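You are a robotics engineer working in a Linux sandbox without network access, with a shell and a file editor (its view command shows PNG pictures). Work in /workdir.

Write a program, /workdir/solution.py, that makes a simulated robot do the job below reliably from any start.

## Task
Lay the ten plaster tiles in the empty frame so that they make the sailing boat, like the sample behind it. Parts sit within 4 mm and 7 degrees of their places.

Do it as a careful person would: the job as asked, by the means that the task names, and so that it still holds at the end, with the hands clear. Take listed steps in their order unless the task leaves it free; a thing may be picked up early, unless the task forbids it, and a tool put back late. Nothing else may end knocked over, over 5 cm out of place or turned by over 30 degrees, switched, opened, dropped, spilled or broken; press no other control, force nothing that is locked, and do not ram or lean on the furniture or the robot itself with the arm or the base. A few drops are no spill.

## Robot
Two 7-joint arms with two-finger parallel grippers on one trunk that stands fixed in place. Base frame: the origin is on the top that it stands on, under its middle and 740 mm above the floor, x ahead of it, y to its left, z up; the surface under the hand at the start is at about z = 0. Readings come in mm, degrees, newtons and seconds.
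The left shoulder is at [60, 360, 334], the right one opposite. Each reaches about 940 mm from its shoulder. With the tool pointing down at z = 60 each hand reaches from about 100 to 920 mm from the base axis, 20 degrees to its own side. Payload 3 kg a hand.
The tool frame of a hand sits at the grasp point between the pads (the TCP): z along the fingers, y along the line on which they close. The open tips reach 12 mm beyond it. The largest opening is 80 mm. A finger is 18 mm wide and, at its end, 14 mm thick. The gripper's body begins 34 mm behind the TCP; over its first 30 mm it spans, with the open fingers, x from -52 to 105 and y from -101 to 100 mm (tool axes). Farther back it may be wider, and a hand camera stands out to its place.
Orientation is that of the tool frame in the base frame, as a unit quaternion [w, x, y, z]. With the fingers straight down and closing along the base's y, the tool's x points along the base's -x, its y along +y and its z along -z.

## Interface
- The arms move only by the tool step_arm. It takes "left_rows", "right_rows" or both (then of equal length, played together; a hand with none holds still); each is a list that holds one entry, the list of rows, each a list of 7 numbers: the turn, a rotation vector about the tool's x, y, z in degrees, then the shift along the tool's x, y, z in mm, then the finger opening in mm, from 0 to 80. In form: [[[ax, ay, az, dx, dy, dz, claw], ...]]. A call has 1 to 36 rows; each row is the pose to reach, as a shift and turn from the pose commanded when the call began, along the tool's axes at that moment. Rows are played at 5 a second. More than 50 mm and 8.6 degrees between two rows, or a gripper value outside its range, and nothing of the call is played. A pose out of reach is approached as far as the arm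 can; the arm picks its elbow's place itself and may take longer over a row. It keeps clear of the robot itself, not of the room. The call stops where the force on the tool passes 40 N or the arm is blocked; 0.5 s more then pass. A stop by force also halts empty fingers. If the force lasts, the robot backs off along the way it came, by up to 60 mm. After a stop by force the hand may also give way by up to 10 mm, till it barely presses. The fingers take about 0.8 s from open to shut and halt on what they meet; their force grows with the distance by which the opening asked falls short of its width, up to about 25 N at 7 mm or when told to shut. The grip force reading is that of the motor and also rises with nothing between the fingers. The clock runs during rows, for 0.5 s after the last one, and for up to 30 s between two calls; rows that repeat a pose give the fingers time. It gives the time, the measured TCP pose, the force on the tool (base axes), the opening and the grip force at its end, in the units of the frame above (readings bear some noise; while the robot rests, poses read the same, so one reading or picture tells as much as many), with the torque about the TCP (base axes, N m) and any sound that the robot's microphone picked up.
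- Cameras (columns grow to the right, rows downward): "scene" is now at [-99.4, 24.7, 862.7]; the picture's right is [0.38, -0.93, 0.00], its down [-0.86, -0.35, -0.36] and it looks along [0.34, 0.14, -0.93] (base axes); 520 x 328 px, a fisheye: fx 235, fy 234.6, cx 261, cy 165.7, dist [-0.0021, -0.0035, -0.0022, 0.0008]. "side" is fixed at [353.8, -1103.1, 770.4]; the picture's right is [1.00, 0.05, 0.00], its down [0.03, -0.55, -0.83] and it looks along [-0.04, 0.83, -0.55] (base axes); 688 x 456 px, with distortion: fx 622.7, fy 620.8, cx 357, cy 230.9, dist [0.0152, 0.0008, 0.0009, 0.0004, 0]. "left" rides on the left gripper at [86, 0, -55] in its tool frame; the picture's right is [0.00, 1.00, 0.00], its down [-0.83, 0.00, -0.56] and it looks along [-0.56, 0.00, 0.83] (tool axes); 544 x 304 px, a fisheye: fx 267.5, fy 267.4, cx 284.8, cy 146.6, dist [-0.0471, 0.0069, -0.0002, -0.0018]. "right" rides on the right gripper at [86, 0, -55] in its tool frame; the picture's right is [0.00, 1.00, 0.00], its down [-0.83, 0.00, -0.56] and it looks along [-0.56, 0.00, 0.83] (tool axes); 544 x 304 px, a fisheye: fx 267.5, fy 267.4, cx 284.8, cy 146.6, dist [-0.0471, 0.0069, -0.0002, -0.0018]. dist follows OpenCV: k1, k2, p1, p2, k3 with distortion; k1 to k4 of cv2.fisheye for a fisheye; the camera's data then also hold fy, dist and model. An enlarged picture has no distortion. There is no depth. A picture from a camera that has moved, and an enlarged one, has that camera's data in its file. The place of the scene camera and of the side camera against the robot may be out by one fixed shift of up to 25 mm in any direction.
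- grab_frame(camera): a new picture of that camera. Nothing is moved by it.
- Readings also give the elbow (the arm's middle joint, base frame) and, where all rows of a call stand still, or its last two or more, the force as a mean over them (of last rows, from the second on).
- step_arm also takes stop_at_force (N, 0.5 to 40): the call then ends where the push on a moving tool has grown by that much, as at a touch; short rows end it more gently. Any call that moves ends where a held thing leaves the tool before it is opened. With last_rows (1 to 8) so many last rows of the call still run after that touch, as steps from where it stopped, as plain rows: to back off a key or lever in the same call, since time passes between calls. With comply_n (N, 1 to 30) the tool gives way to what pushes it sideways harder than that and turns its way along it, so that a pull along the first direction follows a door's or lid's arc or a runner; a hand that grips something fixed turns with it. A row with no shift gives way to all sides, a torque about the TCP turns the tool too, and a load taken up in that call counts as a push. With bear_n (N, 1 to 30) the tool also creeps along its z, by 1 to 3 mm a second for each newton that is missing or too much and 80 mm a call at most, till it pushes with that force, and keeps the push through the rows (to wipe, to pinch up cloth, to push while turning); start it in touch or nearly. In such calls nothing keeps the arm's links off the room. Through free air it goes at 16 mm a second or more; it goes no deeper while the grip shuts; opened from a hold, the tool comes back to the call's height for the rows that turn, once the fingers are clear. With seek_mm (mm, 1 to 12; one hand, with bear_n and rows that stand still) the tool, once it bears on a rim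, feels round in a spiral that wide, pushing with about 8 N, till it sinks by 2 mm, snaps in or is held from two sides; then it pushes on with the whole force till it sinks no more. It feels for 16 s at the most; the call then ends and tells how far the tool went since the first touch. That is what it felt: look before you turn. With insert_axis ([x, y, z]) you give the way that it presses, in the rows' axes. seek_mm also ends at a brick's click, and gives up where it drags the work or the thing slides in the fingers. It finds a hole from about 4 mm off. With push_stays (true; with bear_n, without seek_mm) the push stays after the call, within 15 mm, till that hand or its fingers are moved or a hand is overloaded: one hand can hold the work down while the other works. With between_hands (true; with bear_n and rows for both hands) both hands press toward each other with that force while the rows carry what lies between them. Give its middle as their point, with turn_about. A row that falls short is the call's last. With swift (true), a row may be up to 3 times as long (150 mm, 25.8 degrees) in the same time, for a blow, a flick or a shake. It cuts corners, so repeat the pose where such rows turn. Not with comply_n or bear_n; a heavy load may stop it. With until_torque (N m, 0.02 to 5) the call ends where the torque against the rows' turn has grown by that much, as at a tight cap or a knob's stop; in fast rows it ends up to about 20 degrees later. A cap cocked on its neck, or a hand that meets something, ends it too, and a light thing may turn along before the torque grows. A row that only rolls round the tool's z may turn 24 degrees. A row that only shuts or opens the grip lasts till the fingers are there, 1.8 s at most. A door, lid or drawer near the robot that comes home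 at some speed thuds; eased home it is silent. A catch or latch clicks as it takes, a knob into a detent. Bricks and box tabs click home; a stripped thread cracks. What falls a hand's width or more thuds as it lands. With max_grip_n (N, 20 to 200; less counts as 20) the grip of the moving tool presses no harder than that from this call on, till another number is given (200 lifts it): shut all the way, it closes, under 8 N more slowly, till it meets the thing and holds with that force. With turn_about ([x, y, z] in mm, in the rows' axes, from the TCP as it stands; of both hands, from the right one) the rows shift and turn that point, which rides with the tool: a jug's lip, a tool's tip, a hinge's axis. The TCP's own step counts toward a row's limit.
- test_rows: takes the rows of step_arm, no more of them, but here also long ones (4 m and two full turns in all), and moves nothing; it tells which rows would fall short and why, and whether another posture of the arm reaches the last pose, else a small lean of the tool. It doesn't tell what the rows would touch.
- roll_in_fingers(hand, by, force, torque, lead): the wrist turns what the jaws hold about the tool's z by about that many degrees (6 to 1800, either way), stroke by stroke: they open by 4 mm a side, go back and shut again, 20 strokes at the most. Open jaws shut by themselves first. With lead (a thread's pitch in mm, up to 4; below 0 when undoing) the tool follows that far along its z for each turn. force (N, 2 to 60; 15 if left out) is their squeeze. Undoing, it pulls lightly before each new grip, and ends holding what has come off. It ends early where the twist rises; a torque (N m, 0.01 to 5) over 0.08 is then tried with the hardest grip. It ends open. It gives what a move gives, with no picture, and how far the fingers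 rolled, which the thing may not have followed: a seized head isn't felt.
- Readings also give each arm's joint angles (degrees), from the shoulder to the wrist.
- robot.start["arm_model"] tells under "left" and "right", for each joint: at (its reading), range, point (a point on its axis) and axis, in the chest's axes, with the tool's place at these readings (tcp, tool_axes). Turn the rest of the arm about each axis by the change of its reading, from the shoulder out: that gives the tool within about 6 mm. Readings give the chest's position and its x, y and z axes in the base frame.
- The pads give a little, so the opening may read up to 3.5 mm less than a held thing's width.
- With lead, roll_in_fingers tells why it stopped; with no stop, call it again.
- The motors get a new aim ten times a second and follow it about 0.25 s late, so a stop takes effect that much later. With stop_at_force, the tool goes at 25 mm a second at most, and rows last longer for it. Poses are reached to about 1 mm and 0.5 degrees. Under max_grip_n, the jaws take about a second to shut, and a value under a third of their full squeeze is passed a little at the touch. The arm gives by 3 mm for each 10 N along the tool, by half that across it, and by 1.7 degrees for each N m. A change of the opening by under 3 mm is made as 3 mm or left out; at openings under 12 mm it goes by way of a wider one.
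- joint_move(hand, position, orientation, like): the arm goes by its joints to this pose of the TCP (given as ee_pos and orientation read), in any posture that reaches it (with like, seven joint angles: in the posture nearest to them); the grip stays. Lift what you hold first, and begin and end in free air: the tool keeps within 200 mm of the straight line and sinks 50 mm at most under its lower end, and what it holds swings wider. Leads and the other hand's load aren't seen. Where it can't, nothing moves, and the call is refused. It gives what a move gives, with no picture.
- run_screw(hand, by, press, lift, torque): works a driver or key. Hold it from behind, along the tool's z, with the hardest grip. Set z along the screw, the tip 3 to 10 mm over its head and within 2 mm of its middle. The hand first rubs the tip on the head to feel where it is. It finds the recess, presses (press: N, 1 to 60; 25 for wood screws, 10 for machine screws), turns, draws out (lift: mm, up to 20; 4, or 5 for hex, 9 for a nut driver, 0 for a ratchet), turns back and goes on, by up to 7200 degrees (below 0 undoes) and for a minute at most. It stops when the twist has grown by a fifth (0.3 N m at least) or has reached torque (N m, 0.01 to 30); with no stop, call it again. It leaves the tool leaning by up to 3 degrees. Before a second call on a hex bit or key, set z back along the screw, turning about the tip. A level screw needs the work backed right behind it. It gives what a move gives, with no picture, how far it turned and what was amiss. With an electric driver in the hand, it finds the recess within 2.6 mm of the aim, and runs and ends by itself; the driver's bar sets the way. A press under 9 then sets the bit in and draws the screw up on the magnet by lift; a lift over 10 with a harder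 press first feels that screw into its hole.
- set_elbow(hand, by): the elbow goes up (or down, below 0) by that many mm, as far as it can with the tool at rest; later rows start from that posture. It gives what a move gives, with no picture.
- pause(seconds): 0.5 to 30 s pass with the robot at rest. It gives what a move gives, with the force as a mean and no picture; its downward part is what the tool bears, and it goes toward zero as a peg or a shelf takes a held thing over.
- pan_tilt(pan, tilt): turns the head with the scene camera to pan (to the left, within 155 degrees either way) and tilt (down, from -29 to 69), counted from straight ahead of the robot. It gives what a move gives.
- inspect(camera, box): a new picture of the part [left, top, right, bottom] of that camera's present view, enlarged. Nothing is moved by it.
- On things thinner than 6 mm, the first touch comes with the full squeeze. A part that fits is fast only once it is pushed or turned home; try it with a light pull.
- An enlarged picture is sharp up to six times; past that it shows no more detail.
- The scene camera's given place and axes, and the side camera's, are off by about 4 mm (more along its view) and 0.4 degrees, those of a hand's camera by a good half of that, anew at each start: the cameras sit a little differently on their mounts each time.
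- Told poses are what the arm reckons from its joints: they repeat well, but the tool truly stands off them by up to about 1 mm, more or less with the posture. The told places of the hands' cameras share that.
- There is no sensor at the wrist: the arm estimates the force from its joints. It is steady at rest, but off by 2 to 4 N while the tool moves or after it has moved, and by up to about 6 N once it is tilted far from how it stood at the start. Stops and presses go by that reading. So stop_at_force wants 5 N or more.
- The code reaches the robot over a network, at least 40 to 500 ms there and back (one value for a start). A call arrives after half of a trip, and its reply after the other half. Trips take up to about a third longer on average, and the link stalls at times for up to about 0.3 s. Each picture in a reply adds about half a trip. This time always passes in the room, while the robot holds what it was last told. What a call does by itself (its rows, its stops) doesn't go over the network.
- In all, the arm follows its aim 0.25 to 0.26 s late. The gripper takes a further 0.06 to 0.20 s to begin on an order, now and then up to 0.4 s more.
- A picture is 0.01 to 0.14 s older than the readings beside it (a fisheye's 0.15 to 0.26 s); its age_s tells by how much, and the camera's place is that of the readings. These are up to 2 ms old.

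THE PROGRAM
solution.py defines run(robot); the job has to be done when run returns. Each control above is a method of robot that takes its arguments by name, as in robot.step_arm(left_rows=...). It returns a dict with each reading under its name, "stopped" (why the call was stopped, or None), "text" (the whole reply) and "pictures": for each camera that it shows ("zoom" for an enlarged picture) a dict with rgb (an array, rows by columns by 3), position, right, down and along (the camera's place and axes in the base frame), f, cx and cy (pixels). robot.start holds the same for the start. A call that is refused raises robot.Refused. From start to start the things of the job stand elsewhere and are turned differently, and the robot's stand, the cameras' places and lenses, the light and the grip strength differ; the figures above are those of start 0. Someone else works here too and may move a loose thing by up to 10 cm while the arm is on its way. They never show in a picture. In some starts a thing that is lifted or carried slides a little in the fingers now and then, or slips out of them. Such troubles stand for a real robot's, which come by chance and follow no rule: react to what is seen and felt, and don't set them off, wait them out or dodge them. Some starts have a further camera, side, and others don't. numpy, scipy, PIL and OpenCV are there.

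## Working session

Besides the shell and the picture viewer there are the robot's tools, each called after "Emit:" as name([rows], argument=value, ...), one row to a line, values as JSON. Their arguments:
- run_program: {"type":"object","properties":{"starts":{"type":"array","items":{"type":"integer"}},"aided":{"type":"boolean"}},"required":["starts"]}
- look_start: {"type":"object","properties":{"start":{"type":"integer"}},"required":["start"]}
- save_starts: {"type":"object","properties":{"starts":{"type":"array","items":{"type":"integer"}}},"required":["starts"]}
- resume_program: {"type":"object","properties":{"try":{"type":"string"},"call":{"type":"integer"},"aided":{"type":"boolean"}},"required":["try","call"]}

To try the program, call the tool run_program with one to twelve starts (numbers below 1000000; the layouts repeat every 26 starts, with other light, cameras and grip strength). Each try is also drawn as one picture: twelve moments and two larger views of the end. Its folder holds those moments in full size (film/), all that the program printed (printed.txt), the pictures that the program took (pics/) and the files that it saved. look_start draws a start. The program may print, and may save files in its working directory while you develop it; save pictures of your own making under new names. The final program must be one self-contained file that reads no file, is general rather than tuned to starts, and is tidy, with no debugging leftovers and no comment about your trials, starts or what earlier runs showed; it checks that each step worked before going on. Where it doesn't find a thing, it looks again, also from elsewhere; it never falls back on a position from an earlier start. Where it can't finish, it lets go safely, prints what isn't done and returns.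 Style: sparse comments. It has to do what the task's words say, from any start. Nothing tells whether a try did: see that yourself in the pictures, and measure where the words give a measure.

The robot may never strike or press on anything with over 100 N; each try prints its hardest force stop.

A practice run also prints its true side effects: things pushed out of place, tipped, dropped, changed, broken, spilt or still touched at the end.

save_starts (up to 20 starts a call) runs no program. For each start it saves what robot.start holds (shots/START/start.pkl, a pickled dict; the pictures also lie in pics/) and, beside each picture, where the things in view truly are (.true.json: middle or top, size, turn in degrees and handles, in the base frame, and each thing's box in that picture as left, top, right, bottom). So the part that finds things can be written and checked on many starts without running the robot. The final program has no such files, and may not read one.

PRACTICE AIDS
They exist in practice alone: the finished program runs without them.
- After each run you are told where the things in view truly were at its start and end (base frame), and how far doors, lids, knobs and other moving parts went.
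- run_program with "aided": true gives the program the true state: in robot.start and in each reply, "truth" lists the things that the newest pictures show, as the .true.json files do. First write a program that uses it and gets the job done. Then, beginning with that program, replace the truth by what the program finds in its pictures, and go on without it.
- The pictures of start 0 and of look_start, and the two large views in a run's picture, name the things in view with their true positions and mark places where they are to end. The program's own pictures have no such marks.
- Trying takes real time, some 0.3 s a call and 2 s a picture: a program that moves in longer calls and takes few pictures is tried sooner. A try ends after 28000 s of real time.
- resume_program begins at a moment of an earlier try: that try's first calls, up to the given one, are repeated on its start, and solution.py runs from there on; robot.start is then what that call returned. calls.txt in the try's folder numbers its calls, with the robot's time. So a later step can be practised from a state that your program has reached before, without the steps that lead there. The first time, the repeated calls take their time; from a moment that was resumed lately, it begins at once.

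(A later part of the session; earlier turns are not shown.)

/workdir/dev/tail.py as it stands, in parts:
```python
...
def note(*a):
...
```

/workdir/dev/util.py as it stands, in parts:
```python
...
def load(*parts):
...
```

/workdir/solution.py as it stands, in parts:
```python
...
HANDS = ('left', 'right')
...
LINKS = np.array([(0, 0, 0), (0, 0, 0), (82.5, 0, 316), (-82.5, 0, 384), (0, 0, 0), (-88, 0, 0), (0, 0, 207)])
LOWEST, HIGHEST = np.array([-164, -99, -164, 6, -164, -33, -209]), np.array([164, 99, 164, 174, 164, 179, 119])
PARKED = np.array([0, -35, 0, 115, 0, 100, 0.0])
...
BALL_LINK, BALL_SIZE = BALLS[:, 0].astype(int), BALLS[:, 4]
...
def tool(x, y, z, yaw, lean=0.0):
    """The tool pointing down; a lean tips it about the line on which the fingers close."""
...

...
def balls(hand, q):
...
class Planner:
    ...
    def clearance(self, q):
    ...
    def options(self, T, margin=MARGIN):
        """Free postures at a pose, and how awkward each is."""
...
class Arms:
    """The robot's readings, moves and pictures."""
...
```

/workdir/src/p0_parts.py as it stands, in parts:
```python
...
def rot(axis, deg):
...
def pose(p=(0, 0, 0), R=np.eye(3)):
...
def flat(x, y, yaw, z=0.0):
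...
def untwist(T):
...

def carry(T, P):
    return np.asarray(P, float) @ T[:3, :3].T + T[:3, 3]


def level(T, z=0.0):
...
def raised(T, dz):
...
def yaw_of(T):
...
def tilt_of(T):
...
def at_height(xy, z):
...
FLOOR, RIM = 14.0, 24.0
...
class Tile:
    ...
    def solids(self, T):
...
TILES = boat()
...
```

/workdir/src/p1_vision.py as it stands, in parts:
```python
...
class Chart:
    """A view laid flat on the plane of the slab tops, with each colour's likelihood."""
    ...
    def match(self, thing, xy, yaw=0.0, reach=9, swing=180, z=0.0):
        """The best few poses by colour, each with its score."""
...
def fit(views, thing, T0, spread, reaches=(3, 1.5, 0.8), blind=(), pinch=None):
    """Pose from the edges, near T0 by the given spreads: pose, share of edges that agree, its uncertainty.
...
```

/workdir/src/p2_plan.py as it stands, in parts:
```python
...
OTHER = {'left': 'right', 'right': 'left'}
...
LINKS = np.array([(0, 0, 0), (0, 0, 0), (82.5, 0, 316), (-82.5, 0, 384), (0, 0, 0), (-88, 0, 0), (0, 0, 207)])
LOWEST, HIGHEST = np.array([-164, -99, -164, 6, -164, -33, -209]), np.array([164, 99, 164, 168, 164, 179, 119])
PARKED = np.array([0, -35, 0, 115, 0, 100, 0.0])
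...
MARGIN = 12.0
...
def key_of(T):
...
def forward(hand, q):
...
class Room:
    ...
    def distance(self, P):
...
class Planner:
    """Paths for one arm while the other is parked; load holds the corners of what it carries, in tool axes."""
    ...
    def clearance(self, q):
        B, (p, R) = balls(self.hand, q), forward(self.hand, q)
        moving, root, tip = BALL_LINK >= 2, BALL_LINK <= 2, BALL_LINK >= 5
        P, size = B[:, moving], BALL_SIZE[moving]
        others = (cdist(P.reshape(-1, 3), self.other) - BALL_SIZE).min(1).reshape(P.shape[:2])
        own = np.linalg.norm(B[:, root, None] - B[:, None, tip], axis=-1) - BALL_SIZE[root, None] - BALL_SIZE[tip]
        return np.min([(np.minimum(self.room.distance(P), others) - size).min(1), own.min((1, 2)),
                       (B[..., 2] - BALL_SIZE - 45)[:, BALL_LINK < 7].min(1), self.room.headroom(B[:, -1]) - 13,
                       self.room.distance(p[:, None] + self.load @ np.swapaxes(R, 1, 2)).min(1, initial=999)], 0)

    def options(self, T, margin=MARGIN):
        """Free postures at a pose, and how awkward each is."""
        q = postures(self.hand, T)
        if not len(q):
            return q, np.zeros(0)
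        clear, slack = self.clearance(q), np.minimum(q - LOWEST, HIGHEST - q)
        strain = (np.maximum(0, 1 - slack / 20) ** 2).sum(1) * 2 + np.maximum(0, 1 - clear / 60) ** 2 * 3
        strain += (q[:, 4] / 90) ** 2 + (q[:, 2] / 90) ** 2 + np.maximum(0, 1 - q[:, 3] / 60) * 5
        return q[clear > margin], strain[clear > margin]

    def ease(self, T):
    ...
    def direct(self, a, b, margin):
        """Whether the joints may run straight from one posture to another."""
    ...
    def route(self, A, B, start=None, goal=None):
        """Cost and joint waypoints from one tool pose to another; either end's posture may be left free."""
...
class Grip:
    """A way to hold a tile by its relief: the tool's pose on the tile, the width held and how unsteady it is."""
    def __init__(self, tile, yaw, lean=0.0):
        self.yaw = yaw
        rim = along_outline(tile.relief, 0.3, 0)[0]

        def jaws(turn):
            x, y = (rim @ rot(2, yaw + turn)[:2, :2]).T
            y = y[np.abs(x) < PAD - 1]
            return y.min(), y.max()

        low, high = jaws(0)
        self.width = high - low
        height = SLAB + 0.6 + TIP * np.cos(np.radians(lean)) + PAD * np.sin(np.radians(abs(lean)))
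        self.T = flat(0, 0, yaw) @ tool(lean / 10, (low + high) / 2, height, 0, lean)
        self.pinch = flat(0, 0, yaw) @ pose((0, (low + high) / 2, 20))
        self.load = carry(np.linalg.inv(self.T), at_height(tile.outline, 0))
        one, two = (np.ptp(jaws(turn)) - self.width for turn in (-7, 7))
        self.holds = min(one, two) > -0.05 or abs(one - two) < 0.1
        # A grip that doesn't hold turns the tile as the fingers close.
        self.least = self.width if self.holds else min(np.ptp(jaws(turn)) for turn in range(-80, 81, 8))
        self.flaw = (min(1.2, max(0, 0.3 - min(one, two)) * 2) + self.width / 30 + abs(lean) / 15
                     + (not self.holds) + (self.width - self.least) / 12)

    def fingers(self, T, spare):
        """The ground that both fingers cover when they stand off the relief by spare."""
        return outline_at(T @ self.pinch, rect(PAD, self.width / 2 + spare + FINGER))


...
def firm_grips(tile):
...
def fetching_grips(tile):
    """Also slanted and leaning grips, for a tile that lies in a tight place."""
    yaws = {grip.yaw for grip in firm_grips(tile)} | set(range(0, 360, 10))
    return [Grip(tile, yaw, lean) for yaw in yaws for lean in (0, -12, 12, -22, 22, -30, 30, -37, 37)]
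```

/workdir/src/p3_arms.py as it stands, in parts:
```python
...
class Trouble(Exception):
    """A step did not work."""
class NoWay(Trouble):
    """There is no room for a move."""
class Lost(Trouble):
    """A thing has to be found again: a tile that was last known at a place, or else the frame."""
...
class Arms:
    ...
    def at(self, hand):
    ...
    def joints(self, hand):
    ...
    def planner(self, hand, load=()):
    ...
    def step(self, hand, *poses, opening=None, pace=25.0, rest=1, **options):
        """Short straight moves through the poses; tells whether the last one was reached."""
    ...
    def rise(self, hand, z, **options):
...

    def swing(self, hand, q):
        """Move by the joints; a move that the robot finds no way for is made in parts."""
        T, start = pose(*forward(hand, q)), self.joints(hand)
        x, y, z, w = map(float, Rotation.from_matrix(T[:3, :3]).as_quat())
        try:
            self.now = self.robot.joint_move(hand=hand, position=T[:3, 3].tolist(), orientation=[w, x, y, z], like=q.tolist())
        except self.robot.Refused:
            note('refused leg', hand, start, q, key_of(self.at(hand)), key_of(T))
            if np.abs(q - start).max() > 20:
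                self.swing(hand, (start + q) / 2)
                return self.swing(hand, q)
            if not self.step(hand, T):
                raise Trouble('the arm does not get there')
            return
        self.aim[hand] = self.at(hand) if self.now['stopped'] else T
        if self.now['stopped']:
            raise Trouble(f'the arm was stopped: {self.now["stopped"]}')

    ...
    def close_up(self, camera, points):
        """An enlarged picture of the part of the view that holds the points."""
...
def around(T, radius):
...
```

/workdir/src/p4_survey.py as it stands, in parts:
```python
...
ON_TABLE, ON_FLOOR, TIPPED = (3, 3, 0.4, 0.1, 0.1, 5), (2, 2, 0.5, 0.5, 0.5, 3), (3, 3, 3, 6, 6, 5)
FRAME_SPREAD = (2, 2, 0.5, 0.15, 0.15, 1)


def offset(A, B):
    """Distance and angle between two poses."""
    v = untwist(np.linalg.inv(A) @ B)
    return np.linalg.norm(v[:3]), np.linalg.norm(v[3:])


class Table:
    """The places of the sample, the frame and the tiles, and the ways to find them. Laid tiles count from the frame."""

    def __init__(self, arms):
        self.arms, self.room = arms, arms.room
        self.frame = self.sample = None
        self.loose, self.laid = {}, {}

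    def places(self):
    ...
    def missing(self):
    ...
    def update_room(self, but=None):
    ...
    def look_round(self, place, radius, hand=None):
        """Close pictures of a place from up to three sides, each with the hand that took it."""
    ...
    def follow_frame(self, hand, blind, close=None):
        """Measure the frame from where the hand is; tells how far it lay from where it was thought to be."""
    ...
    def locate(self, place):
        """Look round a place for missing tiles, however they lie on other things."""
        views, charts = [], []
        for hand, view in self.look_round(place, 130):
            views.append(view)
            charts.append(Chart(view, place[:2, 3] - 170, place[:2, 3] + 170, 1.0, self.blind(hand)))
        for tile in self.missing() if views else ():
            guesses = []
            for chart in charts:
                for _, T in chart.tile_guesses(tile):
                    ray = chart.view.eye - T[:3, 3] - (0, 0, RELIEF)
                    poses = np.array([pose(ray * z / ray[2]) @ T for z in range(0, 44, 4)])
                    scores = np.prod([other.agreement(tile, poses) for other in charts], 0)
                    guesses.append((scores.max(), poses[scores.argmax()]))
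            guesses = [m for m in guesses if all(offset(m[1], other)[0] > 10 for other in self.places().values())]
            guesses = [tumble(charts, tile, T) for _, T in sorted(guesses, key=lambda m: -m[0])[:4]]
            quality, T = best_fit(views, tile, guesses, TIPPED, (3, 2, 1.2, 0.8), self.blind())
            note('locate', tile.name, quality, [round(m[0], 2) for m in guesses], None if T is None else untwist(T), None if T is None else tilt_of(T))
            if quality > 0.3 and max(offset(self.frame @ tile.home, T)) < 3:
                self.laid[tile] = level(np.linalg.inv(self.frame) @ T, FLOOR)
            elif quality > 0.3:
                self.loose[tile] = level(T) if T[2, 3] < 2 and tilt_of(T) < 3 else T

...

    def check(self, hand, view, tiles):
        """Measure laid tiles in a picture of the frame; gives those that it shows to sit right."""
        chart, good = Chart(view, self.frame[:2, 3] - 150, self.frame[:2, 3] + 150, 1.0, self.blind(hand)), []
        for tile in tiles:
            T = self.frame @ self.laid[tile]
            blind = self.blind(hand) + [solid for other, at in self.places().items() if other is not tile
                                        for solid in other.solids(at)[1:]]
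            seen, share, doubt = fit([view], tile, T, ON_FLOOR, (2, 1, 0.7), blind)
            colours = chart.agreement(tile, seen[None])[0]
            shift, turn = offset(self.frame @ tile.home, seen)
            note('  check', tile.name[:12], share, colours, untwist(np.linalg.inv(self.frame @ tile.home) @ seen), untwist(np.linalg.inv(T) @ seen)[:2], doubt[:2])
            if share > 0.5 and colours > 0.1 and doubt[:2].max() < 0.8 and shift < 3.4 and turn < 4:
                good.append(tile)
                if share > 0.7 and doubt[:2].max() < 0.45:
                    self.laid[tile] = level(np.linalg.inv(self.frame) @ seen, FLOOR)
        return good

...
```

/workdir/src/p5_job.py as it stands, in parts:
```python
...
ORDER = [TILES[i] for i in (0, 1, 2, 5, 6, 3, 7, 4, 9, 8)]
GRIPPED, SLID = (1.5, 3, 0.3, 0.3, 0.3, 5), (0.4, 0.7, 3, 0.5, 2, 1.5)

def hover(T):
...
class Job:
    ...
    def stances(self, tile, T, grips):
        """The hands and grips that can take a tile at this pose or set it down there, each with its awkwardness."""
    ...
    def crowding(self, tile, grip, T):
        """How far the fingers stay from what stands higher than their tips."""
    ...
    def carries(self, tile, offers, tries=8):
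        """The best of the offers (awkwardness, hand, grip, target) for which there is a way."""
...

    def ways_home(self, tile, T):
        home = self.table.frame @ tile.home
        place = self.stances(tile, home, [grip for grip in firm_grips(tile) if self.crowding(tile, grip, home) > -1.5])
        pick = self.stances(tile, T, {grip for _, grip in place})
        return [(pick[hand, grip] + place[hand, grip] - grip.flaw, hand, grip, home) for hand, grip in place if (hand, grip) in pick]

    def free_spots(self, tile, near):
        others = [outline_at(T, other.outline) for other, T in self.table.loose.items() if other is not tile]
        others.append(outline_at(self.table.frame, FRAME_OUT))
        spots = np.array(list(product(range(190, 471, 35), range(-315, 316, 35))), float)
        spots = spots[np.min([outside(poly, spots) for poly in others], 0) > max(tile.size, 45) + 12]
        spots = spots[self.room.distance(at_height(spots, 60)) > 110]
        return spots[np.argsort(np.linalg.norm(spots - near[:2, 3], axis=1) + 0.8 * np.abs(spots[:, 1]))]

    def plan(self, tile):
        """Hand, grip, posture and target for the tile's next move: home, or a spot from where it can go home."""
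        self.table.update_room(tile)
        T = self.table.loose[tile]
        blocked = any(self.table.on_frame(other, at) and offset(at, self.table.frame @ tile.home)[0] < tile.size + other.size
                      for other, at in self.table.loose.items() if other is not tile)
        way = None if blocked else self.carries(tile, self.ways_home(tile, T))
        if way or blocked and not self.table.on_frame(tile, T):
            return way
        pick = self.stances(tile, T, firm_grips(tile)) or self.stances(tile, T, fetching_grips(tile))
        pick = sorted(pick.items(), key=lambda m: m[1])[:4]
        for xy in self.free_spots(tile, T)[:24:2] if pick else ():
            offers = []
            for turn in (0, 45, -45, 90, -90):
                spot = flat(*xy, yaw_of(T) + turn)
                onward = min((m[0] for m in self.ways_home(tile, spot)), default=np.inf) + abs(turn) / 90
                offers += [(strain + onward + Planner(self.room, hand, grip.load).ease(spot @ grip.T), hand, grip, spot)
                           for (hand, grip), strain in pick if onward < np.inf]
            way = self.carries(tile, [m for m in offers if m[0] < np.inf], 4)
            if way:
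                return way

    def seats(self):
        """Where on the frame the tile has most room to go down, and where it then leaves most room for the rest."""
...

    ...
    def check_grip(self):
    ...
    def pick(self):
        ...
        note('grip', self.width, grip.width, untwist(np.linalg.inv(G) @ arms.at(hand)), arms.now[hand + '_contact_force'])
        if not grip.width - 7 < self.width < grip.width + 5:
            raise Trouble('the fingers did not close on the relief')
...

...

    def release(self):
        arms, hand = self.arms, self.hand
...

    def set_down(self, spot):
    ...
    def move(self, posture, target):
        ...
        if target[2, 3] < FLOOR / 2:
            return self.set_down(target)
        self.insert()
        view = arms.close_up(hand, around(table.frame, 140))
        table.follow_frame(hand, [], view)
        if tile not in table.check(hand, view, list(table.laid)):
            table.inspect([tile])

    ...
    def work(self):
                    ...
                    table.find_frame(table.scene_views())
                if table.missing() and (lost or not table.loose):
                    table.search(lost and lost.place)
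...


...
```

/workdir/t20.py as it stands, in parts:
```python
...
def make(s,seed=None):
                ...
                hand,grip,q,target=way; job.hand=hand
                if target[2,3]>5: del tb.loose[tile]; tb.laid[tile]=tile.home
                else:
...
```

```bash
cd /workdir; python - <<'E'
def sub(f,*pairs):
    s=open(f).read()
    for a,b in pairs:
        assert s.count(a)==1,(f,a,s.count(a))
        s=s.replace(a,b)
    open(f,'w').write(s)
def between(f,a,b):
    s=open(f).read(); i=s.index(a); return s[i:s.index(b,i)]
sub('src/p2_plan.py',
 ("self.load @ np.swapaxes(R, 1, 2)).min(1, initial=999)], 0)","self.load @ np.swapaxes(R, 1, 2)).min(1, initial=999) + 12], 0)"),
 ("        strain += (q[:, 4] / 90) ** 2 + (q[:, 2] / 90) ** 2 + np.maximum(0, 1 - q[:, 3] / 60) * 5\n",
  "        strain += (q[:, 4] / 90) ** 2 + (q[:, 2] / 90) ** 2 + np.maximum(0, 1 - q[:, 3] / 60) * 5\n"
  "        strain += np.maximum(0, 22 - clear) / 5\n"),
 ("""    yaws = {grip.yaw for grip in firm_grips(tile)} | set(range(0, 360, 10))
    return [Grip(tile, yaw, lean) for yaw in yaws for lean in (0, -12, 12, -22, 22, -30, 30, -37, 37)]
""","""    firm = {(grip.yaw, 0): grip for grip in firm_grips(tile)}
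    yaws = sorted({yaw for yaw, _ in firm} | set(range(0, 360, 10)))
    return [firm.get(key) or Grip(tile, *key) for key in product(yaws, (0, -12, 12, -22, 22, -30, 30, -37, 37))]
"""))
f='src/p3_arms.py'
sub(f,(between(f,"    def swing(","    def fingers("),'''    def swing(self, hand, q, splits=2):
        """Move by the joints; a move that the robot finds no way for is made in parts."""
        T, start = pose(*forward(hand, q)), self.joints(hand)
        x, y, z, w = map(float, Rotation.from_matrix(T[:3, :3]).as_quat())
        try:
            self.now = self.robot.joint_move(hand=hand, position=T[:3, 3].tolist(), orientation=[w, x, y, z], like=q.tolist())
        except self.robot.Refused:
            note('refused leg', hand, start, q, key_of(self.at(hand)), key_of(T))
            if splits and np.abs(q - start).max() > 20:
                self.swing(hand, (start + q) / 2, splits - 1)
                self.swing(hand, q, splits - 1)
            elif not self.step(hand, T):
                raise Trouble('the arm does not get there')
            return
        self.aim[hand] = T if max(offset(T, self.at(hand))) < 2 and not self.now['stopped'] else self.at(hand)
        if self.now['stopped']:
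            raise Trouble(f'the arm was stopped: {self.now["stopped"]}')

    def follow_route(self, hand, T, goal, load=()):
        _, stops = self.planner(hand, load).route(self.at(hand), T, self.joints(hand), goal)
        for q in () if stops is None else stops[1:]:
            self.swing(hand, q)
        return stops is not None

    def travel(self, hand, T, goal=None, load=()):
        """Go to a pose through free air, with the other arm out of the way."""
        self.park(OTHER[hand])
        if self.follow_route(hand, T, goal, load):
            return
        if not len(load):
            self.park(hand)
            if self.follow_route(hand, T, goal):
                return
        raise NoWay('there is no free way')

    def park(self, hand):
        for height in (0, 180, 260):
            if np.abs(self.joints(hand) - PARKED).max() < 6:
                return
            if height:
                self.rise(hand, height)
            if self.planner(hand).direct(self.joints(hand), PARKED, 40):
                return self.swing(hand, PARKED)
            if self.follow_route(hand, pose(*forward(hand, PARKED)), PARKED):
                return
        raise NoWay('there is no free way to the side')

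'''))
f='src/p4_survey.py'
off=between(f,"def offset(A, B):","class Table:")
sub(f,(off,"\n"),("FRAME_SPREAD = (2, 2, 0.5, 0.15, 0.15, 1)\n\n\n\n","FRAME_SPREAD = (2, 2, 0.5, 0.15, 0.15, 1)\n\n\n"))
sub('src/p0_parts.py',("def carry(T, P):",off+"def carry(T, P):"))
s=open(f).read()
s=s[:s.index("    def check(self")]+'''    def check(self, views, blind, tiles, needed):
        """Measure laid tiles in views that count from the frame; gives those that are seen to sit right."""
        good = []
        for tile in tiles:
            T = self.laid[tile]
            knobs = [other.solids(at)[1] for other, at in self.laid.items() if other is not tile]
            seen, share, doubt = fit(views, tile, T, TIPPED if views[1:] else ON_FLOOR, (2, 1, 0.7), blind + knobs)
            shift, turn = offset(tile.home, level(seen, FLOOR))
            note('  check', len(views), tile.name[:12], share, untwist(np.linalg.inv(tile.home) @ seen), untwist(np.linalg.inv(T) @ seen)[:2], doubt)
            lies_flat = abs(seen[2, 3] - FLOOR) < 1.5 and tilt_of(seen) < 2.5
            if share > needed and lies_flat and doubt[:2].max() < 0.8 and shift < 3.4 and turn < 4:
                good.append(tile)
                if share > 0.7 and doubt[:2].max() < 0.45:
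                    self.laid[tile] = level(seen, FLOOR)
        return good

    def from_frame(self, hand, view):
        """Measure the frame in a view and count the view from it; gives what hides things, likewise."""
        self.follow_frame(hand, [], view)
        back = np.linalg.inv(self.frame)
        view.T = back @ view.T
        return [(back @ T, *rest) for T, *rest in self.blind(hand)]

    def inspect(self, tiles):
        """Make sure from several sides that these tiles sit right; those that don't count as missing."""
        tiles, views, blind = [tile for tile in tiles if tile in self.laid], [], []
        for hand, view in self.look_round(self.frame, 140):
            blind += self.from_frame(hand, view)
            views.append(view)
            good = self.check(views, blind, tiles, 0.6) if views[1:] else []
            tiles = [tile for tile in tiles if tile not in good]
            if not tiles:
                return
        for tile in tiles:
            del self.laid[tile]
        raise Lost('a tile does not sit right', self.frame)
'''
open(f,'w').write(s)
sub(f,("level(T) if T[2, 3] < 2 and tilt_of(T) < 3 else T","level(T) if T[2, 3] < 3 and tilt_of(T) < 6 else T"))
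f='src/p5_job.py'
sub(f,("GRIPPED, SLID = (1.5, 3, 0.3, 0.3, 0.3, 5), (0.4, 0.7, 3, 0.5, 2, 1.5)","GRIPPED, SLID = (1.5, 3, 0.3, 0.3, 0.3, 5), (0.4, 0.7, 2.5, 0.5, 4, 1.5)"),
 (between(f,"        pick = self.stances(tile, T, firm_grips(tile)) or","    def seats("),'''        picks = sorted(self.stances(tile, T, fetching_grips(tile)).items(), key=lambda m: m[1])
        for some in (picks[:4], picks[4:32:4]):
            for xy in self.free_spots(tile, T)[:36:3] if some else ():
                way = self.carries(tile, self.ways_aside(tile, xy, some), 4)
                if way:
                    return way

'''),
 ("    def free_spots(",'''    def ways_aside(self, tile, xy, picks):
        offers = []
        for turn in (0, 45, -45, 90, -90):
            spot = flat(*xy, yaw_of(self.table.loose[tile]) + turn)
            onward = min((m[0] for m in self.ways_home(tile, spot)), default=np.inf) + abs(turn) / 90
            offers += [(strain + onward + Planner(self.room, hand, grip.load).ease(spot @ grip.T), hand, grip, spot)
                       for (hand, grip), strain in picks if onward < np.inf]
        return [offer for offer in offers if offer[0] < np.inf]

    def free_spots('''),
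 (between(f,"        if not grip.width - 7 <","    def release("),'''        if not grip.least - 7 < self.width < grip.width + 5:
            raise Trouble('the fingers did not close on the relief')
        view, blind, guesses = arms.close_up(hand, around(T, tile.size + 8)), arms.fingers(hand), [T]
        if not grip.holds or abs(self.width - grip.width) > 4:
            chart = Chart(view, T[:2, 3] - 100, T[:2, 3] + 100, 1.0, blind)
            guesses += [guess for _, guess in chart.match(tile, T[:2, 3], yaw_of(T), 9, 80, T[2, 3])]
        found = [fit([view], tile, guess, GRIPPED, (3, 1.5, 0.8), blind, grip.pinch) for guess in guesses]
        seen, share, doubt = max(found, key=lambda m: m[1])
        note('gripped', share, untwist(np.linalg.inv(T @ grip.pinch) @ seen @ grip.pinch), doubt, len(found))
        seen = seen if share > 0.5 else T
        self.held = self.gripped = np.linalg.inv(arms.at(hand)) @ seen
        del self.table.loose[tile]
        self.shift(raised(seen, 16), raised(hover(seen), 1), pace=15)

    def sight(self):
        """Measure how the tile sits in the fingers now; it may have slid down and tipped. Tells whether it can be laid."""
        arms, hand, pinch = self.arms, self.hand, self.grip.pinch
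        self.check_grip()
        T, found = arms.at(hand) @ self.gripped, []
        view = arms.close_up(hand, around(T, self.tile.size + 10))
        for drop, tip in product((0, 3, 6, 9), (0, -6, 6, -13, 13)):
            guess = raised(T @ pinch @ pose(R=rot(1, tip)) @ np.linalg.inv(pinch), -drop)
            seen, share, _ = fit([view], self.tile, guess, SLID, (2.5, 1.5, 0.8), arms.fingers(hand), pinch)
            slid = np.abs(untwist(np.linalg.inv(T @ pinch) @ seen @ pinch)[[2, 4]])
            found.append((share - slid @ (0.008, 0.004), 0.52 if (slid < (1.5, 2.5)).all() else 0.7, seen))
            if found[0][0] > 0.88:
                break
        score, needed, seen = max(found, key=lambda m: m[0])
        note('held', score, needed, untwist(np.linalg.inv(T @ pinch) @ seen @ pinch), 'h0', found[0][0])
        if score > needed:
            self.held = np.linalg.inv(arms.at(hand)) @ seen
        return view, score > needed and offset(T, seen)[1] < 8

    def carry_to(self, T):
        self.table.update_room()
        self.arms.travel(self.hand, hover(T) @ np.linalg.inv(self.held), load=carry(self.held, at_height(self.tile.outline, 0)))
        self.shift()

'''),
 ("            return self.set_down(target)\n","            return self.set_down(level(target @ self.grip.T @ self.held))\n"),
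 ("""        table.follow_frame(hand, [], view)
        if tile not in table.check(hand, view, list(table.laid)):
""","""        if tile not in table.check([view], table.from_frame(hand, view), list(table.laid), 0.75):
"""),
 ("                if table.missing() and (lost or not table.loose):","                if table.missing() and (lost or not table.loose or not self.tile):"),
)
E
cat >> t20.py <<'E'
E
sed -i 's/if target\[2,3\]>5: del tb.loose\[tile\]; tb.laid\[tile\]=tile.home/if target[2,3]>5:\n                    del tb.loose[tile]; tb.laid[tile]=tile.home\n                    if q[3]>156: out.append(f"  cramped {TILES.index(tile)} {hand} {q.round().astype(int)} {Planner(job.room,hand).clearance(q[None])[0]:.0f}")/' t20.py
export OMP_NUM_THREADS=1; (python t20.py 0 1 2 3 4 5 6 7 8 9 10 11 12 > o1.txt 2>&1 &) ; timeout 560 python t20.py 13 14 15 16 17 18 19 20 21 22 23 24 25 > o2.txt 2>&1; sleep 20; cat o1.txt o2.txt | grep -E 'left \[[0-9]|NO PLAN|cramped|False|lean -?37|Error|16[0-9] +-?[0-9]+ +-?[0-9]+ +-?[0-9]+\] ->'; grep -c moves o1.txt o2.txt
```

```text
  cramped 2 right [ 34   8 -13 158   7  15 -80] 59
  cramped 9 left [ 40   6  -5 160   2  14 -96] 52
  relay 0 [181. 306.] d132 right yaw 70 lean -30 holds False dw 17 q [ 45  44  35 110  10  16 -72] -> [470. 315.] 1s
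  cramped 1 right [ 42   9  -7 156   4  15  22] 59
  cramped 2 right [ 37   6 -12 161   5  13  82] 59
  relay 5 [ 218. -384.] d159 left yaw 150 lean -12 holds False dw 4 q [ 44  70  51  69 -42  58 -60] -> [ 225. -210.] 1s
  cramped 0 left [145  20 -77 164  60  22 -76] 59
  relay 4 [ 201. -291.] d157 left yaw 0 lean 37 holds True dw 0 q [ 41  45  40 117  32  -3 102] -> [190.  70.] 1s
  cramped 4 left [-32  29  80 164 -71  30 -86] 36
  cramped 2 right [ -62   21   73  161  -58   23 -190] 59
  relay 5 [ 149. -259.] d134 left yaw 200 lean -30 holds False dw 4 q [  48   39   30  111   21   35 -106] -> [260. -70.] 2s
  cramped 5 right [ 84   4 -26 164   9  12 -40] 59
  relay 6 [406. 439.] d354 left yaw 0 lean 0 holds True dw 0 q [  -7    4   -5  164    2   12 -100] -> [435. 245.] 2s
  relay 3 [260. 462.] d224 left yaw 144 lean 37 holds True dw 0 q [ 15   2 -34 163 -14  51  -8] -> [365. 210.] 2s
  cramped 2 right [122  19 -76 164  59  22 -42] 59
  cramped 3 left [  57   34  -76  158   71   35 -136] 59
  cramped 8 right [ 119    7  -54  164   25   13 -168] 59
  cramped 2 right [-109   31   80  164  -73   32 -178] 59
  cramped 7 left [109   8 -59 164  29  14  22] 59
  cramped 1 right [ 34   9  -5 156   3  15 -34] 59
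  cramped 0 left [ 73  21 -73 161  58  23   4] 59
  cramped 5 right [ -72   19   77  164  -59   22 -126] 59
  cramped 6 left [ -80   11   53  160  -33   16 -124] 59
  relay 3 [254. 445.] d212 right yaw 36 lean 37 holds True dw 0 q [ 63  63  16  66  30  34 100] -> [365. 315.] 2s
  cramped 8 right [  38    4   -2  163    1   12 -120] 59
  cramped 2 right [ -1   6  -1 160   0  14 -54] 59
  cramped 4 left [ 41   8  26 158 -14  15 -88] 59
  relay 0 [431. 406.] d374 left yaw 180 lean 0 holds True dw 0 q [  -4    6   -3  160    1   14 -114] -> [470. 315.] 3s
  cramped 2 right [108  13 -70 163  46  17  98] 59
  relay 5 [ 150. -250.] d142 left yaw 160 lean -22 holds False dw 2 q [ 63  32  18 125   8   4 -36] -> [400. -70.] 2s
  cramped 6 left [ 70  26 -78 163  68  28 -72] 42
  cramped 9 left [ 74   6 -48 164  21  13 -74] 59
  relay 0 [307. 478.] d274 left yaw 270 lean 37 holds True dw 0 q [  0   8 -18 154 -12  54 -10] -> [330. 315.] 1s
  cramped 2 right [  41    4   -1  163    0   12 -170] 59
  cramped 6 left [  32   14  -56  158   39   18 -168] 53
  cramped 4 right [ 49   4  16 164  -5  12  -2] 27
  relay 0 [256. 467.] d223 left yaw 270 lean 30 holds True dw 0 q [ 77  48 -83 163  52  65 -48] -> [400. -35.] 1s
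  cramped 1 right [ 38   6   2 160  -1  14 -48] 59
  cramped 2 right [ 101   12  -71  164   45   17 -122] 59
  relay 5 [ 126. -236.] d141 left yaw 200 lean -30 holds False dw 4 q [  48   35   32  121   29   23 -102] -> [330. -70.] 2s
  cramped 5 right [  44    8    2  156   -1   15 -142] 59
  cramped 6 left [ 76  28 -72 156  64  30  30] 59
  relay 4 [106. -47.] d316 left yaw 90 lean -37 holds True dw 0 q [  47   16   25  144   46   42 -146] -> [400. -35.] 2s
  cramped 0 left [  78   31  -81  164   73   32 -164] 59
  relay 3 [223. 555.] d254 left yaw 72 lean 37 holds True dw 0 q [-38   2   0 162 -33  49 -14] -> [330. 280.] 1s
  cramped 7 right [  51    9  -10  156    5   15 -152] 59
  cramped 4 right [-22  16  74 164 -53  19 -68] 59
25 left [6] moves 10 22s
  cramped 2 right [ 80   9 -63 164  33  14  98] 59
  NO PLAN 6 [457. 391.] d398 3s
  cramped 4 right [  65    4    3  164   -1   12 -170] 29
o1.txt:13
o2.txt:13
```

```bash
cd /workdir; cat > exp4.py <<'E'

HIGHEST[3]=177
def _main(robot):
    arms=Arms(robot); r=np.random.default_rng(1); hand='right'
    for h in HANDS:
        arms.rise(h,380); arms.swing(h,PARKED)
    pl=Planner(arms.room,hand); n=0
    def jm(q):
        T=pose(*forward(hand,q)); x,y,z,w=map(float,Rotation.from_matrix(T[:3,:3]).as_quat())
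        try: arms.now=robot.joint_move(hand=hand,position=T[:3,3].tolist(),orientation=[w,x,y,z],like=q.tolist())
        except robot.Refused as e: return 'REF '+str(e)[:90]
        return 'ok %.1f %.1f dq %.0f %s'%(*offset(T,arms.at(hand)),np.abs(arms.joints(hand)-q).max(),(arms.now['stopped'] or '')[:60])
    while n<70:
        T=tool(r.uniform(230,430),r.uniform(-500,-200),r.uniform(75,100),r.uniform(0,360),r.choice([0,0,0,12,-12,25,-25]))
        q,st=pl.options(T)
        if not len(q): continue
        q=q[st.argmin()] if n%2 else q[r.integers(len(q))]
        if q[3]<158: continue
        pre=q.copy(); pre[3]-=25; pre[5]+=15
        p=forward(hand,pre)[0]
        if p[2]<70 or p[1]>-200 or p[1]<-650 or pl.clearance(pre[None])[0]<30: continue
        n+=1
        a=jm(pre); b=jm(q); q1=arms.joints(hand)
        B=balls(hand,q[None]); root,tip=BALL_LINK<=2,BALL_LINK>=5
        own=(np.linalg.norm(B[:,root,None]-B[:,None,tip],axis=-1)-BALL_SIZE[root,None]-BALL_SIZE[tip]).min()
        c=jm(pre); d=jm(PARKED)
        note(q.round().astype(int),'own %.0f cl %.0f'%(own,pl.clearance(q[None])[0]),'|',a[:3],'|',b,'j4 %.0f'%q1[3],'|',c[:3],d[:3])
def run(robot):
    try: _main(robot)
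    except Exception: note(_tb.format_exc())
E
cat src/p*.py dev/tail.py exp4.py > solution.py
```

```text
(no output)
```

Emit:
run_program(starts=[12])

```text
start 12: the program ran to its end; ended at 703 s after 286 calls; force stops 0; side effects: none; picture: runs/021_start12/film.png
truly, at the start (base frame, mm): plaque frame middle [330.0, 79.0, 12.0], turned -4.0 degrees; sea tile middle [393.0, 446.0, 12.0], turned 59.0 degrees; sea tile middle [390.0, -81.0, 12.0], turned -73.0 degrees; wave tile middle [284.0, -188.0, 12.0], turned 141.0 degrees; wave tile middle [261.0, 325.0, 12.0], turned 36.0 degrees; hull tile middle [164.0, -118.0, 12.0], turned 83.0 degrees; sail tile middle [279.0, -84.0, 12.0], turned 22.0 degrees; sail tile middle [364.0, 246.0, 12.0], turned -51.0 degrees; sky tile middle [201.0, -251.0, 12.0], turned -48.0 degrees; sky tile middle [485.0, 426.0, 12.0], turned 118.0 degrees; sky tile middle [197.0, 236.0, 12.0], turned 19.0 degrees; art brush middle [703.0, -375.0, 125.0], turned 5.0 degrees; art brush middle [710.0, -385.0, 126.0], turned 8.0 degrees; art brush middle [705.0, -402.0, 126.0], turned -41.0 degrees; art brush middle [695.0, -408.0, 126.0], turned -72.0 degrees; paint box middle [690.0, 500.0, 8.0], turned -86.0 degrees
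truly, at the end (base frame, mm): plaque frame middle [330.0, 79.0, 12.0], turned -4.0 degrees; sea tile middle [393.0, 446.0, 12.0], turned 59.0 degrees; sea tile middle [390.0, -81.0, 12.0], turned -73.0 degrees; wave tile middle [284.0, -188.0, 12.0], turned 141.0 degrees; wave tile middle [261.0, 325.0, 12.0], turned 36.0 degrees; hull tile middle [164.0, -118.0, 12.0], turned 83.0 degrees; sail tile middle [279.0, -84.0, 12.0], turned 22.0 degrees; sail tile middle [364.0, 246.0, 12.0], turned -51.0 degrees; sky tile middle [201.0, -251.0, 12.0], turned -48.0 degrees; sky tile middle [485.0, 426.0, 12.0], turned 118.0 degrees; sky tile middle [197.0, 236.0, 12.0], turned 19.0 degrees
```

```bash
cd /workdir; sed 's/^\[[^]]*\] //; s/  */ /g' runs/021_start12/log.txt | grep -v '^REFUSED' | awk '{print}' | cut -c1-130 | sort -t' ' -k5 | python -c "
import sys,re
L=[l.rstrip() for l in sys.stdin]
def j4(l):
    m=re.match(r'\[(.*?)\]',l); return int(m.group(1).split()[3]) if m else 0
for l in sorted(L,key=j4): print(l.replace(' | ok | ',' ').replace(' | ok ok',''))"
```

```text
[-87 25 77 159 -43 36 44] own 119 cl 59 ok 1.2 0.2 dq 2 j4 159
[ -4 2 25 159 -13 44 -188] own 171 cl 59 ok 0.9 0.2 dq 5 j4 159
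[ 129 -16 -116 159 -47 20 -116] own 128 cl 59 ok 0.7 0.2 dq 1 j4 159
[ 4 3 -7 159 -7 42 -186] own 185 cl 59 ok 0.2 0.3 dq 0 j4 159
[-32 2 13 159 60 28 42] own 182 cl 59 ok 0.5 0.1 dq 8 j4 159
[-132 -8 123 160 25 17 -84] own 123 cl 59 ok 0.4 0.2 dq 3 j4 160
[ 72 -39 -94 161 -72 42 110] own 109 cl 59 ok 0.6 0.2 dq 3 j4 161
[ 12 5 1 161 0 14 -34] own 181 cl 59 ok 0.7 0.3 dq 2 j4 161
[ 131 -3 -142 162 -7 16 8] own 139 cl 59 ok 0.8 0.4 dq 14 j4 162
[ -6 4 1 162 0 14 96] own 171 cl 59 ok 0.5 0.2 dq 0 j4 162
[-51 1 30 163 -1 16 48] own 141 cl 59 ok 1.1 0.4 dq 7 j4 164
[ 18 8 -42 163 -62 -3 -102] own 127 cl 59 ok 1.2 0.3 dq 2 j4 163
[-71 1 37 163 33 37 22] own 130 cl 59 ok 0.8 0.3 dq 13 j4 163
[ 0 3 3 164 -1 13 -60] own 161 cl 59 ok 0.5 0.2 dq 2 j4 164
[ 109 -27 -111 164 -7 4 -80] own 94 cl 59 ok 0.6 0.2 dq 3 j4 164
[ -59 22 51 164 -70 -8 -190] own 115 cl 59 ok 0.9 0.0 dq 1 j4 164
[-12 -4 3 164 26 41 20] own 162 cl 59 ok 0.4 0.2 dq 1 j4 164
[ 68 20 -68 165 41 10 50] own 84 cl 59 ok 0.3 0.3 dq 0 j4 165
[ 12 -6 -9 166 10 44 -170] own 148 cl 59 ok 0.1 0.2 dq 2 j4 166
[ 81 15 -84 166 52 20 -60] own 73 cl 59 ok 0.6 0.4 dq 1 j4 166
[100 45 -77 166 51 40 96] own 75 cl 59 ok 0.7 0.3 dq 0 j4 166
[-101 -37 98 166 79 38 94] own 73 cl 59 ok 0.6 0.1 dq 1 j4 166
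[ 46 -2 -31 167 -3 15 -196] own 119 cl 59 ok 0.8 0.4 dq 9 j4 167
[ 5 -3 8 167 -34 21 -52] own 147 cl 59 ok 0.4 0.2 dq 3 j4 167
[ 95 -11 -106 167 -81 3 -138] own 79 cl 59 REF it found no way there; nothing moved j4 142
[ 108 -5 -110 167 30 0 -56] own 74 cl 59 ok 0.3 0.5 dq 2 j4 168
[-85 5 77 167 47 5 -90] own 70 cl 59 ok 0.7 0.3 dq 3 j4 167
[-128 11 102 168 -37 18 82] own 70 cl 59 ok 0.4 0.2 dq 2 j4 168
[-75 22 83 168 -68 24 18] own 70 cl 59 REF it found no way there; nothing moved j4 143
[-38 -7 60 168 -69 19 -42] own 82 cl 59 REF it found no way there; nothing moved j4 143
[ 4 4 0 168 -11 -4 -172] own 136 cl 59 ok 0.5 0.2 dq 2 j4 168
[ 35 -25 -80 168 -28 47 36] own 70 cl 59 ok 0.8 0.2 dq 3 j4 168
[-75 -20 71 168 28 49 -20] own 69 cl 59 ok 0.5 0.2 dq 4 j4 168
[ 2 -1 -12 169 -1 12 -2] own 127 cl 59 ok 0.5 0.3 dq 3 j4 169
[ 69 9 -79 169 -29 2 82] own 62 cl 59 ok 0.7 0.3 dq 1 j4 170
[ -56 8 37 169 -77 -6 -166] own 97 cl 59 ok 0.9 0.1 dq 1 j4 169
[ -88 -43 93 169 82 43 -146] own 53 cl 53 ok 0.7 0.2 dq 4 j4 170
[-10 -3 -6 169 8 25 10] own 128 cl 59 ok 0.2 0.3 dq 2 j4 170
[-60 0 59 170 1 10 32] own 72 cl 59 ok 0.6 0.2 dq 8 j4 170
[ 50 -21 -88 170 -41 29 50] own 54 cl 54 ok 0.6 0.3 dq 3 j4 171
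[ -87 22 92 170 -66 24 -112] own 56 cl 56 REF it found no way there; nothing moved j4 145
[ 72 -64 -100 170 -82 58 -72] own 58 cl 58 REF it found no way there; nothing moved j4 145
[ 78 -51 -86 170 -82 64 -194] own 58 cl 58 REF it found no way there; nothing moved j4 145
[ 4 -1 0 170 0 11 80] own 129 cl 59 ok 0.7 0.2 dq 2 j4 170
[ 28 10 -16 170 50 -22 -178] own 108 cl 59 ok 0.9 0.2 dq 1 j4 170
[-82 -37 92 171 -57 -26 98] own 53 cl 53 REF it found no way there; nothing moved j4 147
[-118 27 95 171 -69 29 -136] own 51 cl 51 REF it found no way there; nothing moved j4 146
[ 78 11 -82 171 20 2 42] own 48 cl 48 ok 0.7 0.3 dq 2 j4 171
[ 99 46 -96 171 72 59 -196] own 43 cl 43 ok 0.9 0.6 dq 2 j4 172
[-58 -13 68 171 42 18 102] own 54 cl 54 ok 0.5 0.3 dq 1 j4 171
[-137 -6 109 172 -42 -8 -136] own 52 cl 52 ok 0.5 0.1 dq 3 j4 172
[-86 22 113 172 -57 52 -6] own 57 cl 57 REF it found no way there; nothing moved j4 147
[-121 34 88 172 -81 34 -28] own 48 cl 48 REF it found no way there; nothing moved j4 147
[ -7 -2 -9 172 -2 10 -192] own 111 cl 59 ok 0.4 0.3 dq 5 j4 172
[ -4 -7 -5 172 -31 37 -16] own 114 cl 59 ok 1.0 0.2 dq 0 j4 172
[ 89 -14 -72 172 -56 30 -192] own 51 cl 51 REF it found no way there; nothing moved j4 147
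[ 91 -37 -90 172 -79 37 48] own 49 cl 49 REF it found no way there; nothing moved j4 147
[ -8 -4 0 172 0 12 90] own 119 cl 59 ok 0.3 0.3 dq 3 j4 172
[ 86 42 -88 172 83 42 -4] own 37 cl 37 ok 1.0 0.4 dq 0 j4 173
[111 31 -94 172 74 33 88] own 39 cl 39 ok 0.6 0.3 dq 1 j4 172
[-126 27 97 173 -70 29 -140] own 44 cl 44 REF it found no way there; nothing moved j4 148
[ 63 -17 -64 173 -45 46 -178] own 53 cl 53 ok 0.3 0.4 dq 0 j4 173
[ -96 16 100 173 -58 19 -136] own 45 cl 45 REF it found no way there; nothing moved j4 148
[ 36 -9 -58 173 -68 36 -20] own 61 cl 50 REF it found no way there; nothing moved j4 148
[ 49 -54 -86 173 -69 62 50] own 43 cl 43 REF it found no way there; nothing moved j4 148
[ 56 -37 -77 173 -73 51 -14] own 48 cl 48 REF it found no way there; nothing moved j4 148
[ 61 -10 -48 173 -74 15 110] own 71 cl 59 REF it found no way there; nothing moved j4 148
[ 59 -37 -84 173 -74 38 -2] own 44 cl 44 REF it found no way there; nothing moved j4 148
[-44 -9 56 173 60 22 34] own 55 cl 55 ok 0.5 0.2 dq 4 j4 173
[-68 -16 54 173 60 29 40] own 59 cl 59 ok 0.6 0.3 dq 5 j4 173
```

```bash
cd /workdir; cat > ed.py <<'E'
def sub(f,*pairs):
    s=open(f).read()
    for a,b in pairs:
        assert s.count(a)==1,(f,a,s.count(a))
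        s=s.replace(a,b)
    open(f,'w').write(s)
def between(f,a,b):
    s=open(f).read(); i=s.index(a); return s[i:s.index(b,i)]
P0,P1,P2,P3,P4,P5=['src/'+n for n in ('p0_parts.py','p1_vision.py','p2_plan.py','p3_arms.py','p4_survey.py','p5_job.py')]
E
python - <<'E'
from ed import *
sub(P2,("[164, 99, 164, 168, 164, 179, 119]","[164, 99, 164, 174, 164, 179, 119]"),
("        return np.min([(np.minimum(self.room.distance(P), others) - size).min(1), own.min((1, 2)),\n",
"        # The elbow folds less far when the forearm's bulge faces the shoulder.\n"
"        fold = MARGIN + 8 * (163 + np.clip((q[:, 4] + 60) / 3, 0, 8) - q[:, 3])\n"
"        return np.min([(np.minimum(self.room.distance(P), others) - size).min(1), own.min((1, 2)), fold,\n"))
E
cat > t21.py <<'E'
from t20 import *
s,i=25,6
job=make(s); tb=job.table; tile=TILES[i]; tb.loose={tile:tb.loose[tile]}; tb.update_room(tile); T=tb.loose[tile]
picks=sorted(job.stances(tile,T,fetching_grips(tile)).items(),key=lambda m:m[1])
for (h,gr),st in picks[:32:2]:
    q,e=Planner(job.room,h).options(T@gr.T); print(h,gr.yaw,key_of(T@gr.T)[3:].round(),round(st,1),q[e.argmin()].round())
print(job.ways_home(tile,T))
for xy in job.free_spots(tile,T)[:36:6]:
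    o=job.ways_aside(tile,xy,picks[:4]); print(xy,len(o),[len(job.ways_home(tile,flat(*xy,yaw_of(T)+t))) for t in (0,45,-45,90,-90)])
home=tb.frame@tile.home
print(home[:2,3],yaw_of(home),[(g_.yaw,round(job.crowding(tile,g_,home),1)) for g_ in firm_grips(tile)],job.stances(tile,home,firm_grips(tile)))
E
OMP_NUM_THREADS=1 python t21.py
```

```text
left 180 [64.  0.] 0.7 [ -2.  19.  -2. 154.   5.   7.  56.]
left 180 [64. 12.] 1.6 [ -2.  19.  -1. 148.  32.  21.  30.]
left 180 [ 64. -12.] 1.7 [ 33.  23. -29. 157.   4.  -1.  66.]
right 0 [-116.   22.] 2.6 [  61.   74.    2.   51.   -1.   33. -182.]
right 0 [-116.   30.] 2.7 [  62.   71.    0.   61.    2.   18. -184.]
left 180 [ 64. -22.] 2.8 [ 54.  32. -41. 157.  18.  -6.  64.]
left 350 [-126.    0.] 3.0 [  -2.   19.   -2.  154.    5.    7. -134.]
right 180 [ 64. -30.] 3.1 [62. 71.  0. 61.  2. 18. -4.]
left 160 [44.  0.] 3.2 [ -2.  19.  -2. 154.   5.   7.  36.]
left 10 [-106.    0.] 3.3 [  -5.   19.    0.  154.   -1.    7. -110.]
left 200 [84.  0.] 3.4 [ -2.  19.  -2. 154.   5.   7.  76.]
left 330 [-146.    0.] 3.5 [  -4.   19.   -1.  154.    2.    7. -152.]
left 20 [-96.   0.] 3.7 [  -5.   19.    0.  154.   -1.    7. -100.]
left 0 [-116.  -22.] 3.8 [ -18.   21.   10.  144.   29.   31. -152.]
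left 0 [-116.   37.] 3.9 [ 75.  47. -51. 158.  15.  -8. -98.]
left 350 [-126.  -12.] 3.9 [  -5.   20.    0.  148.   24.   22. -154.]
[]
[435. 315.] 0 [0, 0, 0, 0, 0]
[330. 280.] 0 [0, 0, 0, 0, 0]
[190.   0.] 0 [0, 0, 0, 0, 0]
[295. -70.] 0 [0, 0, 0, 0, 0]
[ 365. -105.] 0 [0, 0, 0, 0, 0]
[ 470. -140.] 0 [0, 0, 0, 0, 0]
[401.53 138.  ] -92.0 [(0, 99), (180, 99)] {}
```

```bash
cd /workdir; python - <<'E'
from ed import *
sub(P2,("or abs(one - two) < 0.1","or abs(one - two) < 0.6"),
("+ (not self.holds) + (self.width - self.least) / 12)","+ min(1.5, abs(one - two) / 2) * (min(one, two) < 0) + (self.width - self.least) / 12)"))
sub(P5,(between(P5,"    def ways_home(","    def free_spots("),'''    def home_stances(self, tile):
        """How the tile can be laid; a leaning hand serves only where an upright one has too little room."""
        home = self.table.frame @ tile.home
        for grips in (firm_grips(tile), fetching_grips(tile)):
            found = self.stances(tile, home, [grip for grip in grips if grip.holds and self.crowding(tile, grip, home) > -1.5])
            if min(found.values(), default=np.inf) < 6:
                break
        return dict(sorted(found.items(), key=lambda m: m[1])[:20])

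    def ways_home(self, tile, T, places):
        home, picks = self.table.frame @ tile.home, self.stances(tile, T, {grip for _, grip in places})
        return [(picks[way] + places[way] - way[1].flaw, *way, home) for way in places if way in picks]

    def ways_aside(self, tile, xy, picks, places):
        offers = []
        for turn in (0, 45, -45, 90, -90):
            spot = flat(*xy, yaw_of(self.table.loose[tile]) + turn)
            onward = min((m[0] for m in self.ways_home(tile, spot, places)), default=np.inf) + abs(turn) / 90
            offers += [(strain + onward + Planner(self.room, hand, grip.load).ease(spot @ grip.T), hand, grip, spot)
                       for (hand, grip), strain in picks if onward < np.inf]
        return [offer for offer in offers if offer[0] < np.inf]

'''),
("        way = None if blocked else self.carries(tile, self.ways_home(tile, T))\n","        places = self.home_stances(tile)\n        way = None if blocked else self.carries(tile, self.ways_home(tile, T, places))\n"),
("self.ways_aside(tile, xy, some)","self.ways_aside(tile, xy, some, places)"))
E
python - <<'E'
from dev.util import *
g=load('0','1','2'); globals().update(g)
for t in TILES: print(t.name[:12],[(gr.yaw,round(gr.width),round(gr.flaw,1)) for gr in firm_grips(t) if gr.yaw<180])
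E
sed -i 's/if q\[3\]>156: out.append(f"  cramped {TILES.index(tile)} {hand}/if grip.flaw>1.9: out.append(f"  flawed {TILES.index(tile)} {hand} {grip.yaw} {key_of(grip.T)[4]:.0f} {grip.flaw:.1f}/' t20.py
export OMP_NUM_THREADS=1; (python t20.py 0 1 2 3 4 5 6 7 8 9 10 11 12 > o1.txt 2>&1 &) ; timeout 560 python t20.py 13 14 15 16 17 18 19 20 21 22 23 24 25 > o2.txt 2>&1; sleep 20; cat o1.txt o2.txt | grep -E 'left \[[0-9]|NO PLAN|flawed|False|Error' | cut -c1-80; cat o1.txt o2.txt | grep moves | awk '{printf "%s:%s/%s ",$1,$5,$6}'
```

```text
orange-fish  [(0, 15, np.float64(1.0)), (90, 31, np.float64(1.0))]
white-fish s [(159, 17, np.float64(1.0)), (21, 17, np.float64(1.0)), (90, 35, np.float64(1.2))]
shell wave t [(48, 16, np.float64(0.5)), (132, 16, np.float64(0.5)), (0, 17, np.float64(0.6)), (84, 18, np.float64(1.3))]
star wave ti [(0, 18, np.float64(0.6)), (36, 18, np.float64(0.6)), (72, 18, np.float64(0.6)), (108, 18, np.float64(0.6)), (144, 18, np.float64(0.6))]
hull tile [(0, 15, np.float64(0.5)), (90, 41, np.float64(2.6))]
small-cloud  [(0, 16, np.float64(0.5)), (90, 31, np.float64(2.2))]
large-cloud  [(0, 21, np.float64(0.7)), (90, 39, np.float64(2.6))]
sun sky tile [(12, 27, np.float64(0.9)), (57, 27, np.float64(0.9)), (123, 27, np.float64(0.9)), (165, 28, np.float64(1.7)), (90, 28, np.float64(1.9))]
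heart sail t [(48, 21, np.float64(0.7)), (132, 21, np.float64(0.7)), (0, 22, np.float64(0.7)), (81, 23, np.float64(1.5))]
flower sail  [(90, 17, np.float64(0.6)), (150, 17, np.float64(0.6)), (30, 17, np.float64(0.6)), (60, 20, np.float64(1.6)), (0, 20, np.float64(1.6)), (120, 20, np.float64(1.6))]
  flawed 5 left 270 0 2.2 [ 45  64  45  74 -46  61 -44] 23
  flawed 6 left 90 0 2.6 [ 10  12 -10 151   7  18 -18] 16
  flawed 5 left 270 0 2.2 [ 49  39  27 107 -26  40 -54] 51
  flawed 5 left 270 0 2.2 [ 51  44  28 100 -28  44 -54] 21
  flawed 4 left 90 0 2.6 [  24   31   52  137  -48   32 -108] 36
  relay 5 [ 218. -384.] d159 left yaw 150 lean -12 holds False dw 4 q [ 44  70  
  relay 5 [ 149. -259.] d134 left yaw 200 lean -30 holds False dw 4 q [  48   39
  flawed 4 right 90 0 2.6 [ 56   9  19 156 -11  16 -90] 18
  flawed 5 left 90 0 2.2 [ 49  48  32  95 -33  47 -52] 14
  flawed 5 left 270 0 2.2 [ 60  35  17 111 -17  37 -50] 34
  flawed 5 left 270 0 2.2 [  57   64   29   62  -30   61 -102] 32
  relay 5 [ 150. -250.] d142 left yaw 160 lean -22 holds False dw 2 q [ 67  32  
  flawed 5 left 270 0 2.2 [ 54  38  22 108 -21  39 -32] 47
  relay 5 [ 126. -236.] d141 left yaw 210 lean -30 holds False dw 6 q [ 44  36  
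  flawed 7 right 90 0 1.9 [ 40  57  46  88 -47  56 -96] 23
  flawed 4 right 90 0 2.6 [  58    2    8  168   -1   11 -104] 37
  flawed 6 left 90 0 2.6 [  0   9  -4 156   2  15 -32] 50
0:11/6s 1:11/5s 2:11/5s 3:12/8s 4:12/7s 5:13/8s 6:10/4s 7:13/9s 8:12/7s 9:14/14s 10:11/5s 11:12/7s 12:10/3s 13:12/9s 14:11/6s 15:12/7s 16:11/5s 17:11/5s 18:12/9s 19:12/8s 20:13/9s 21:11/5s 22:12/7s 23:10/3s 24:11/6s 25:10/3s 
```

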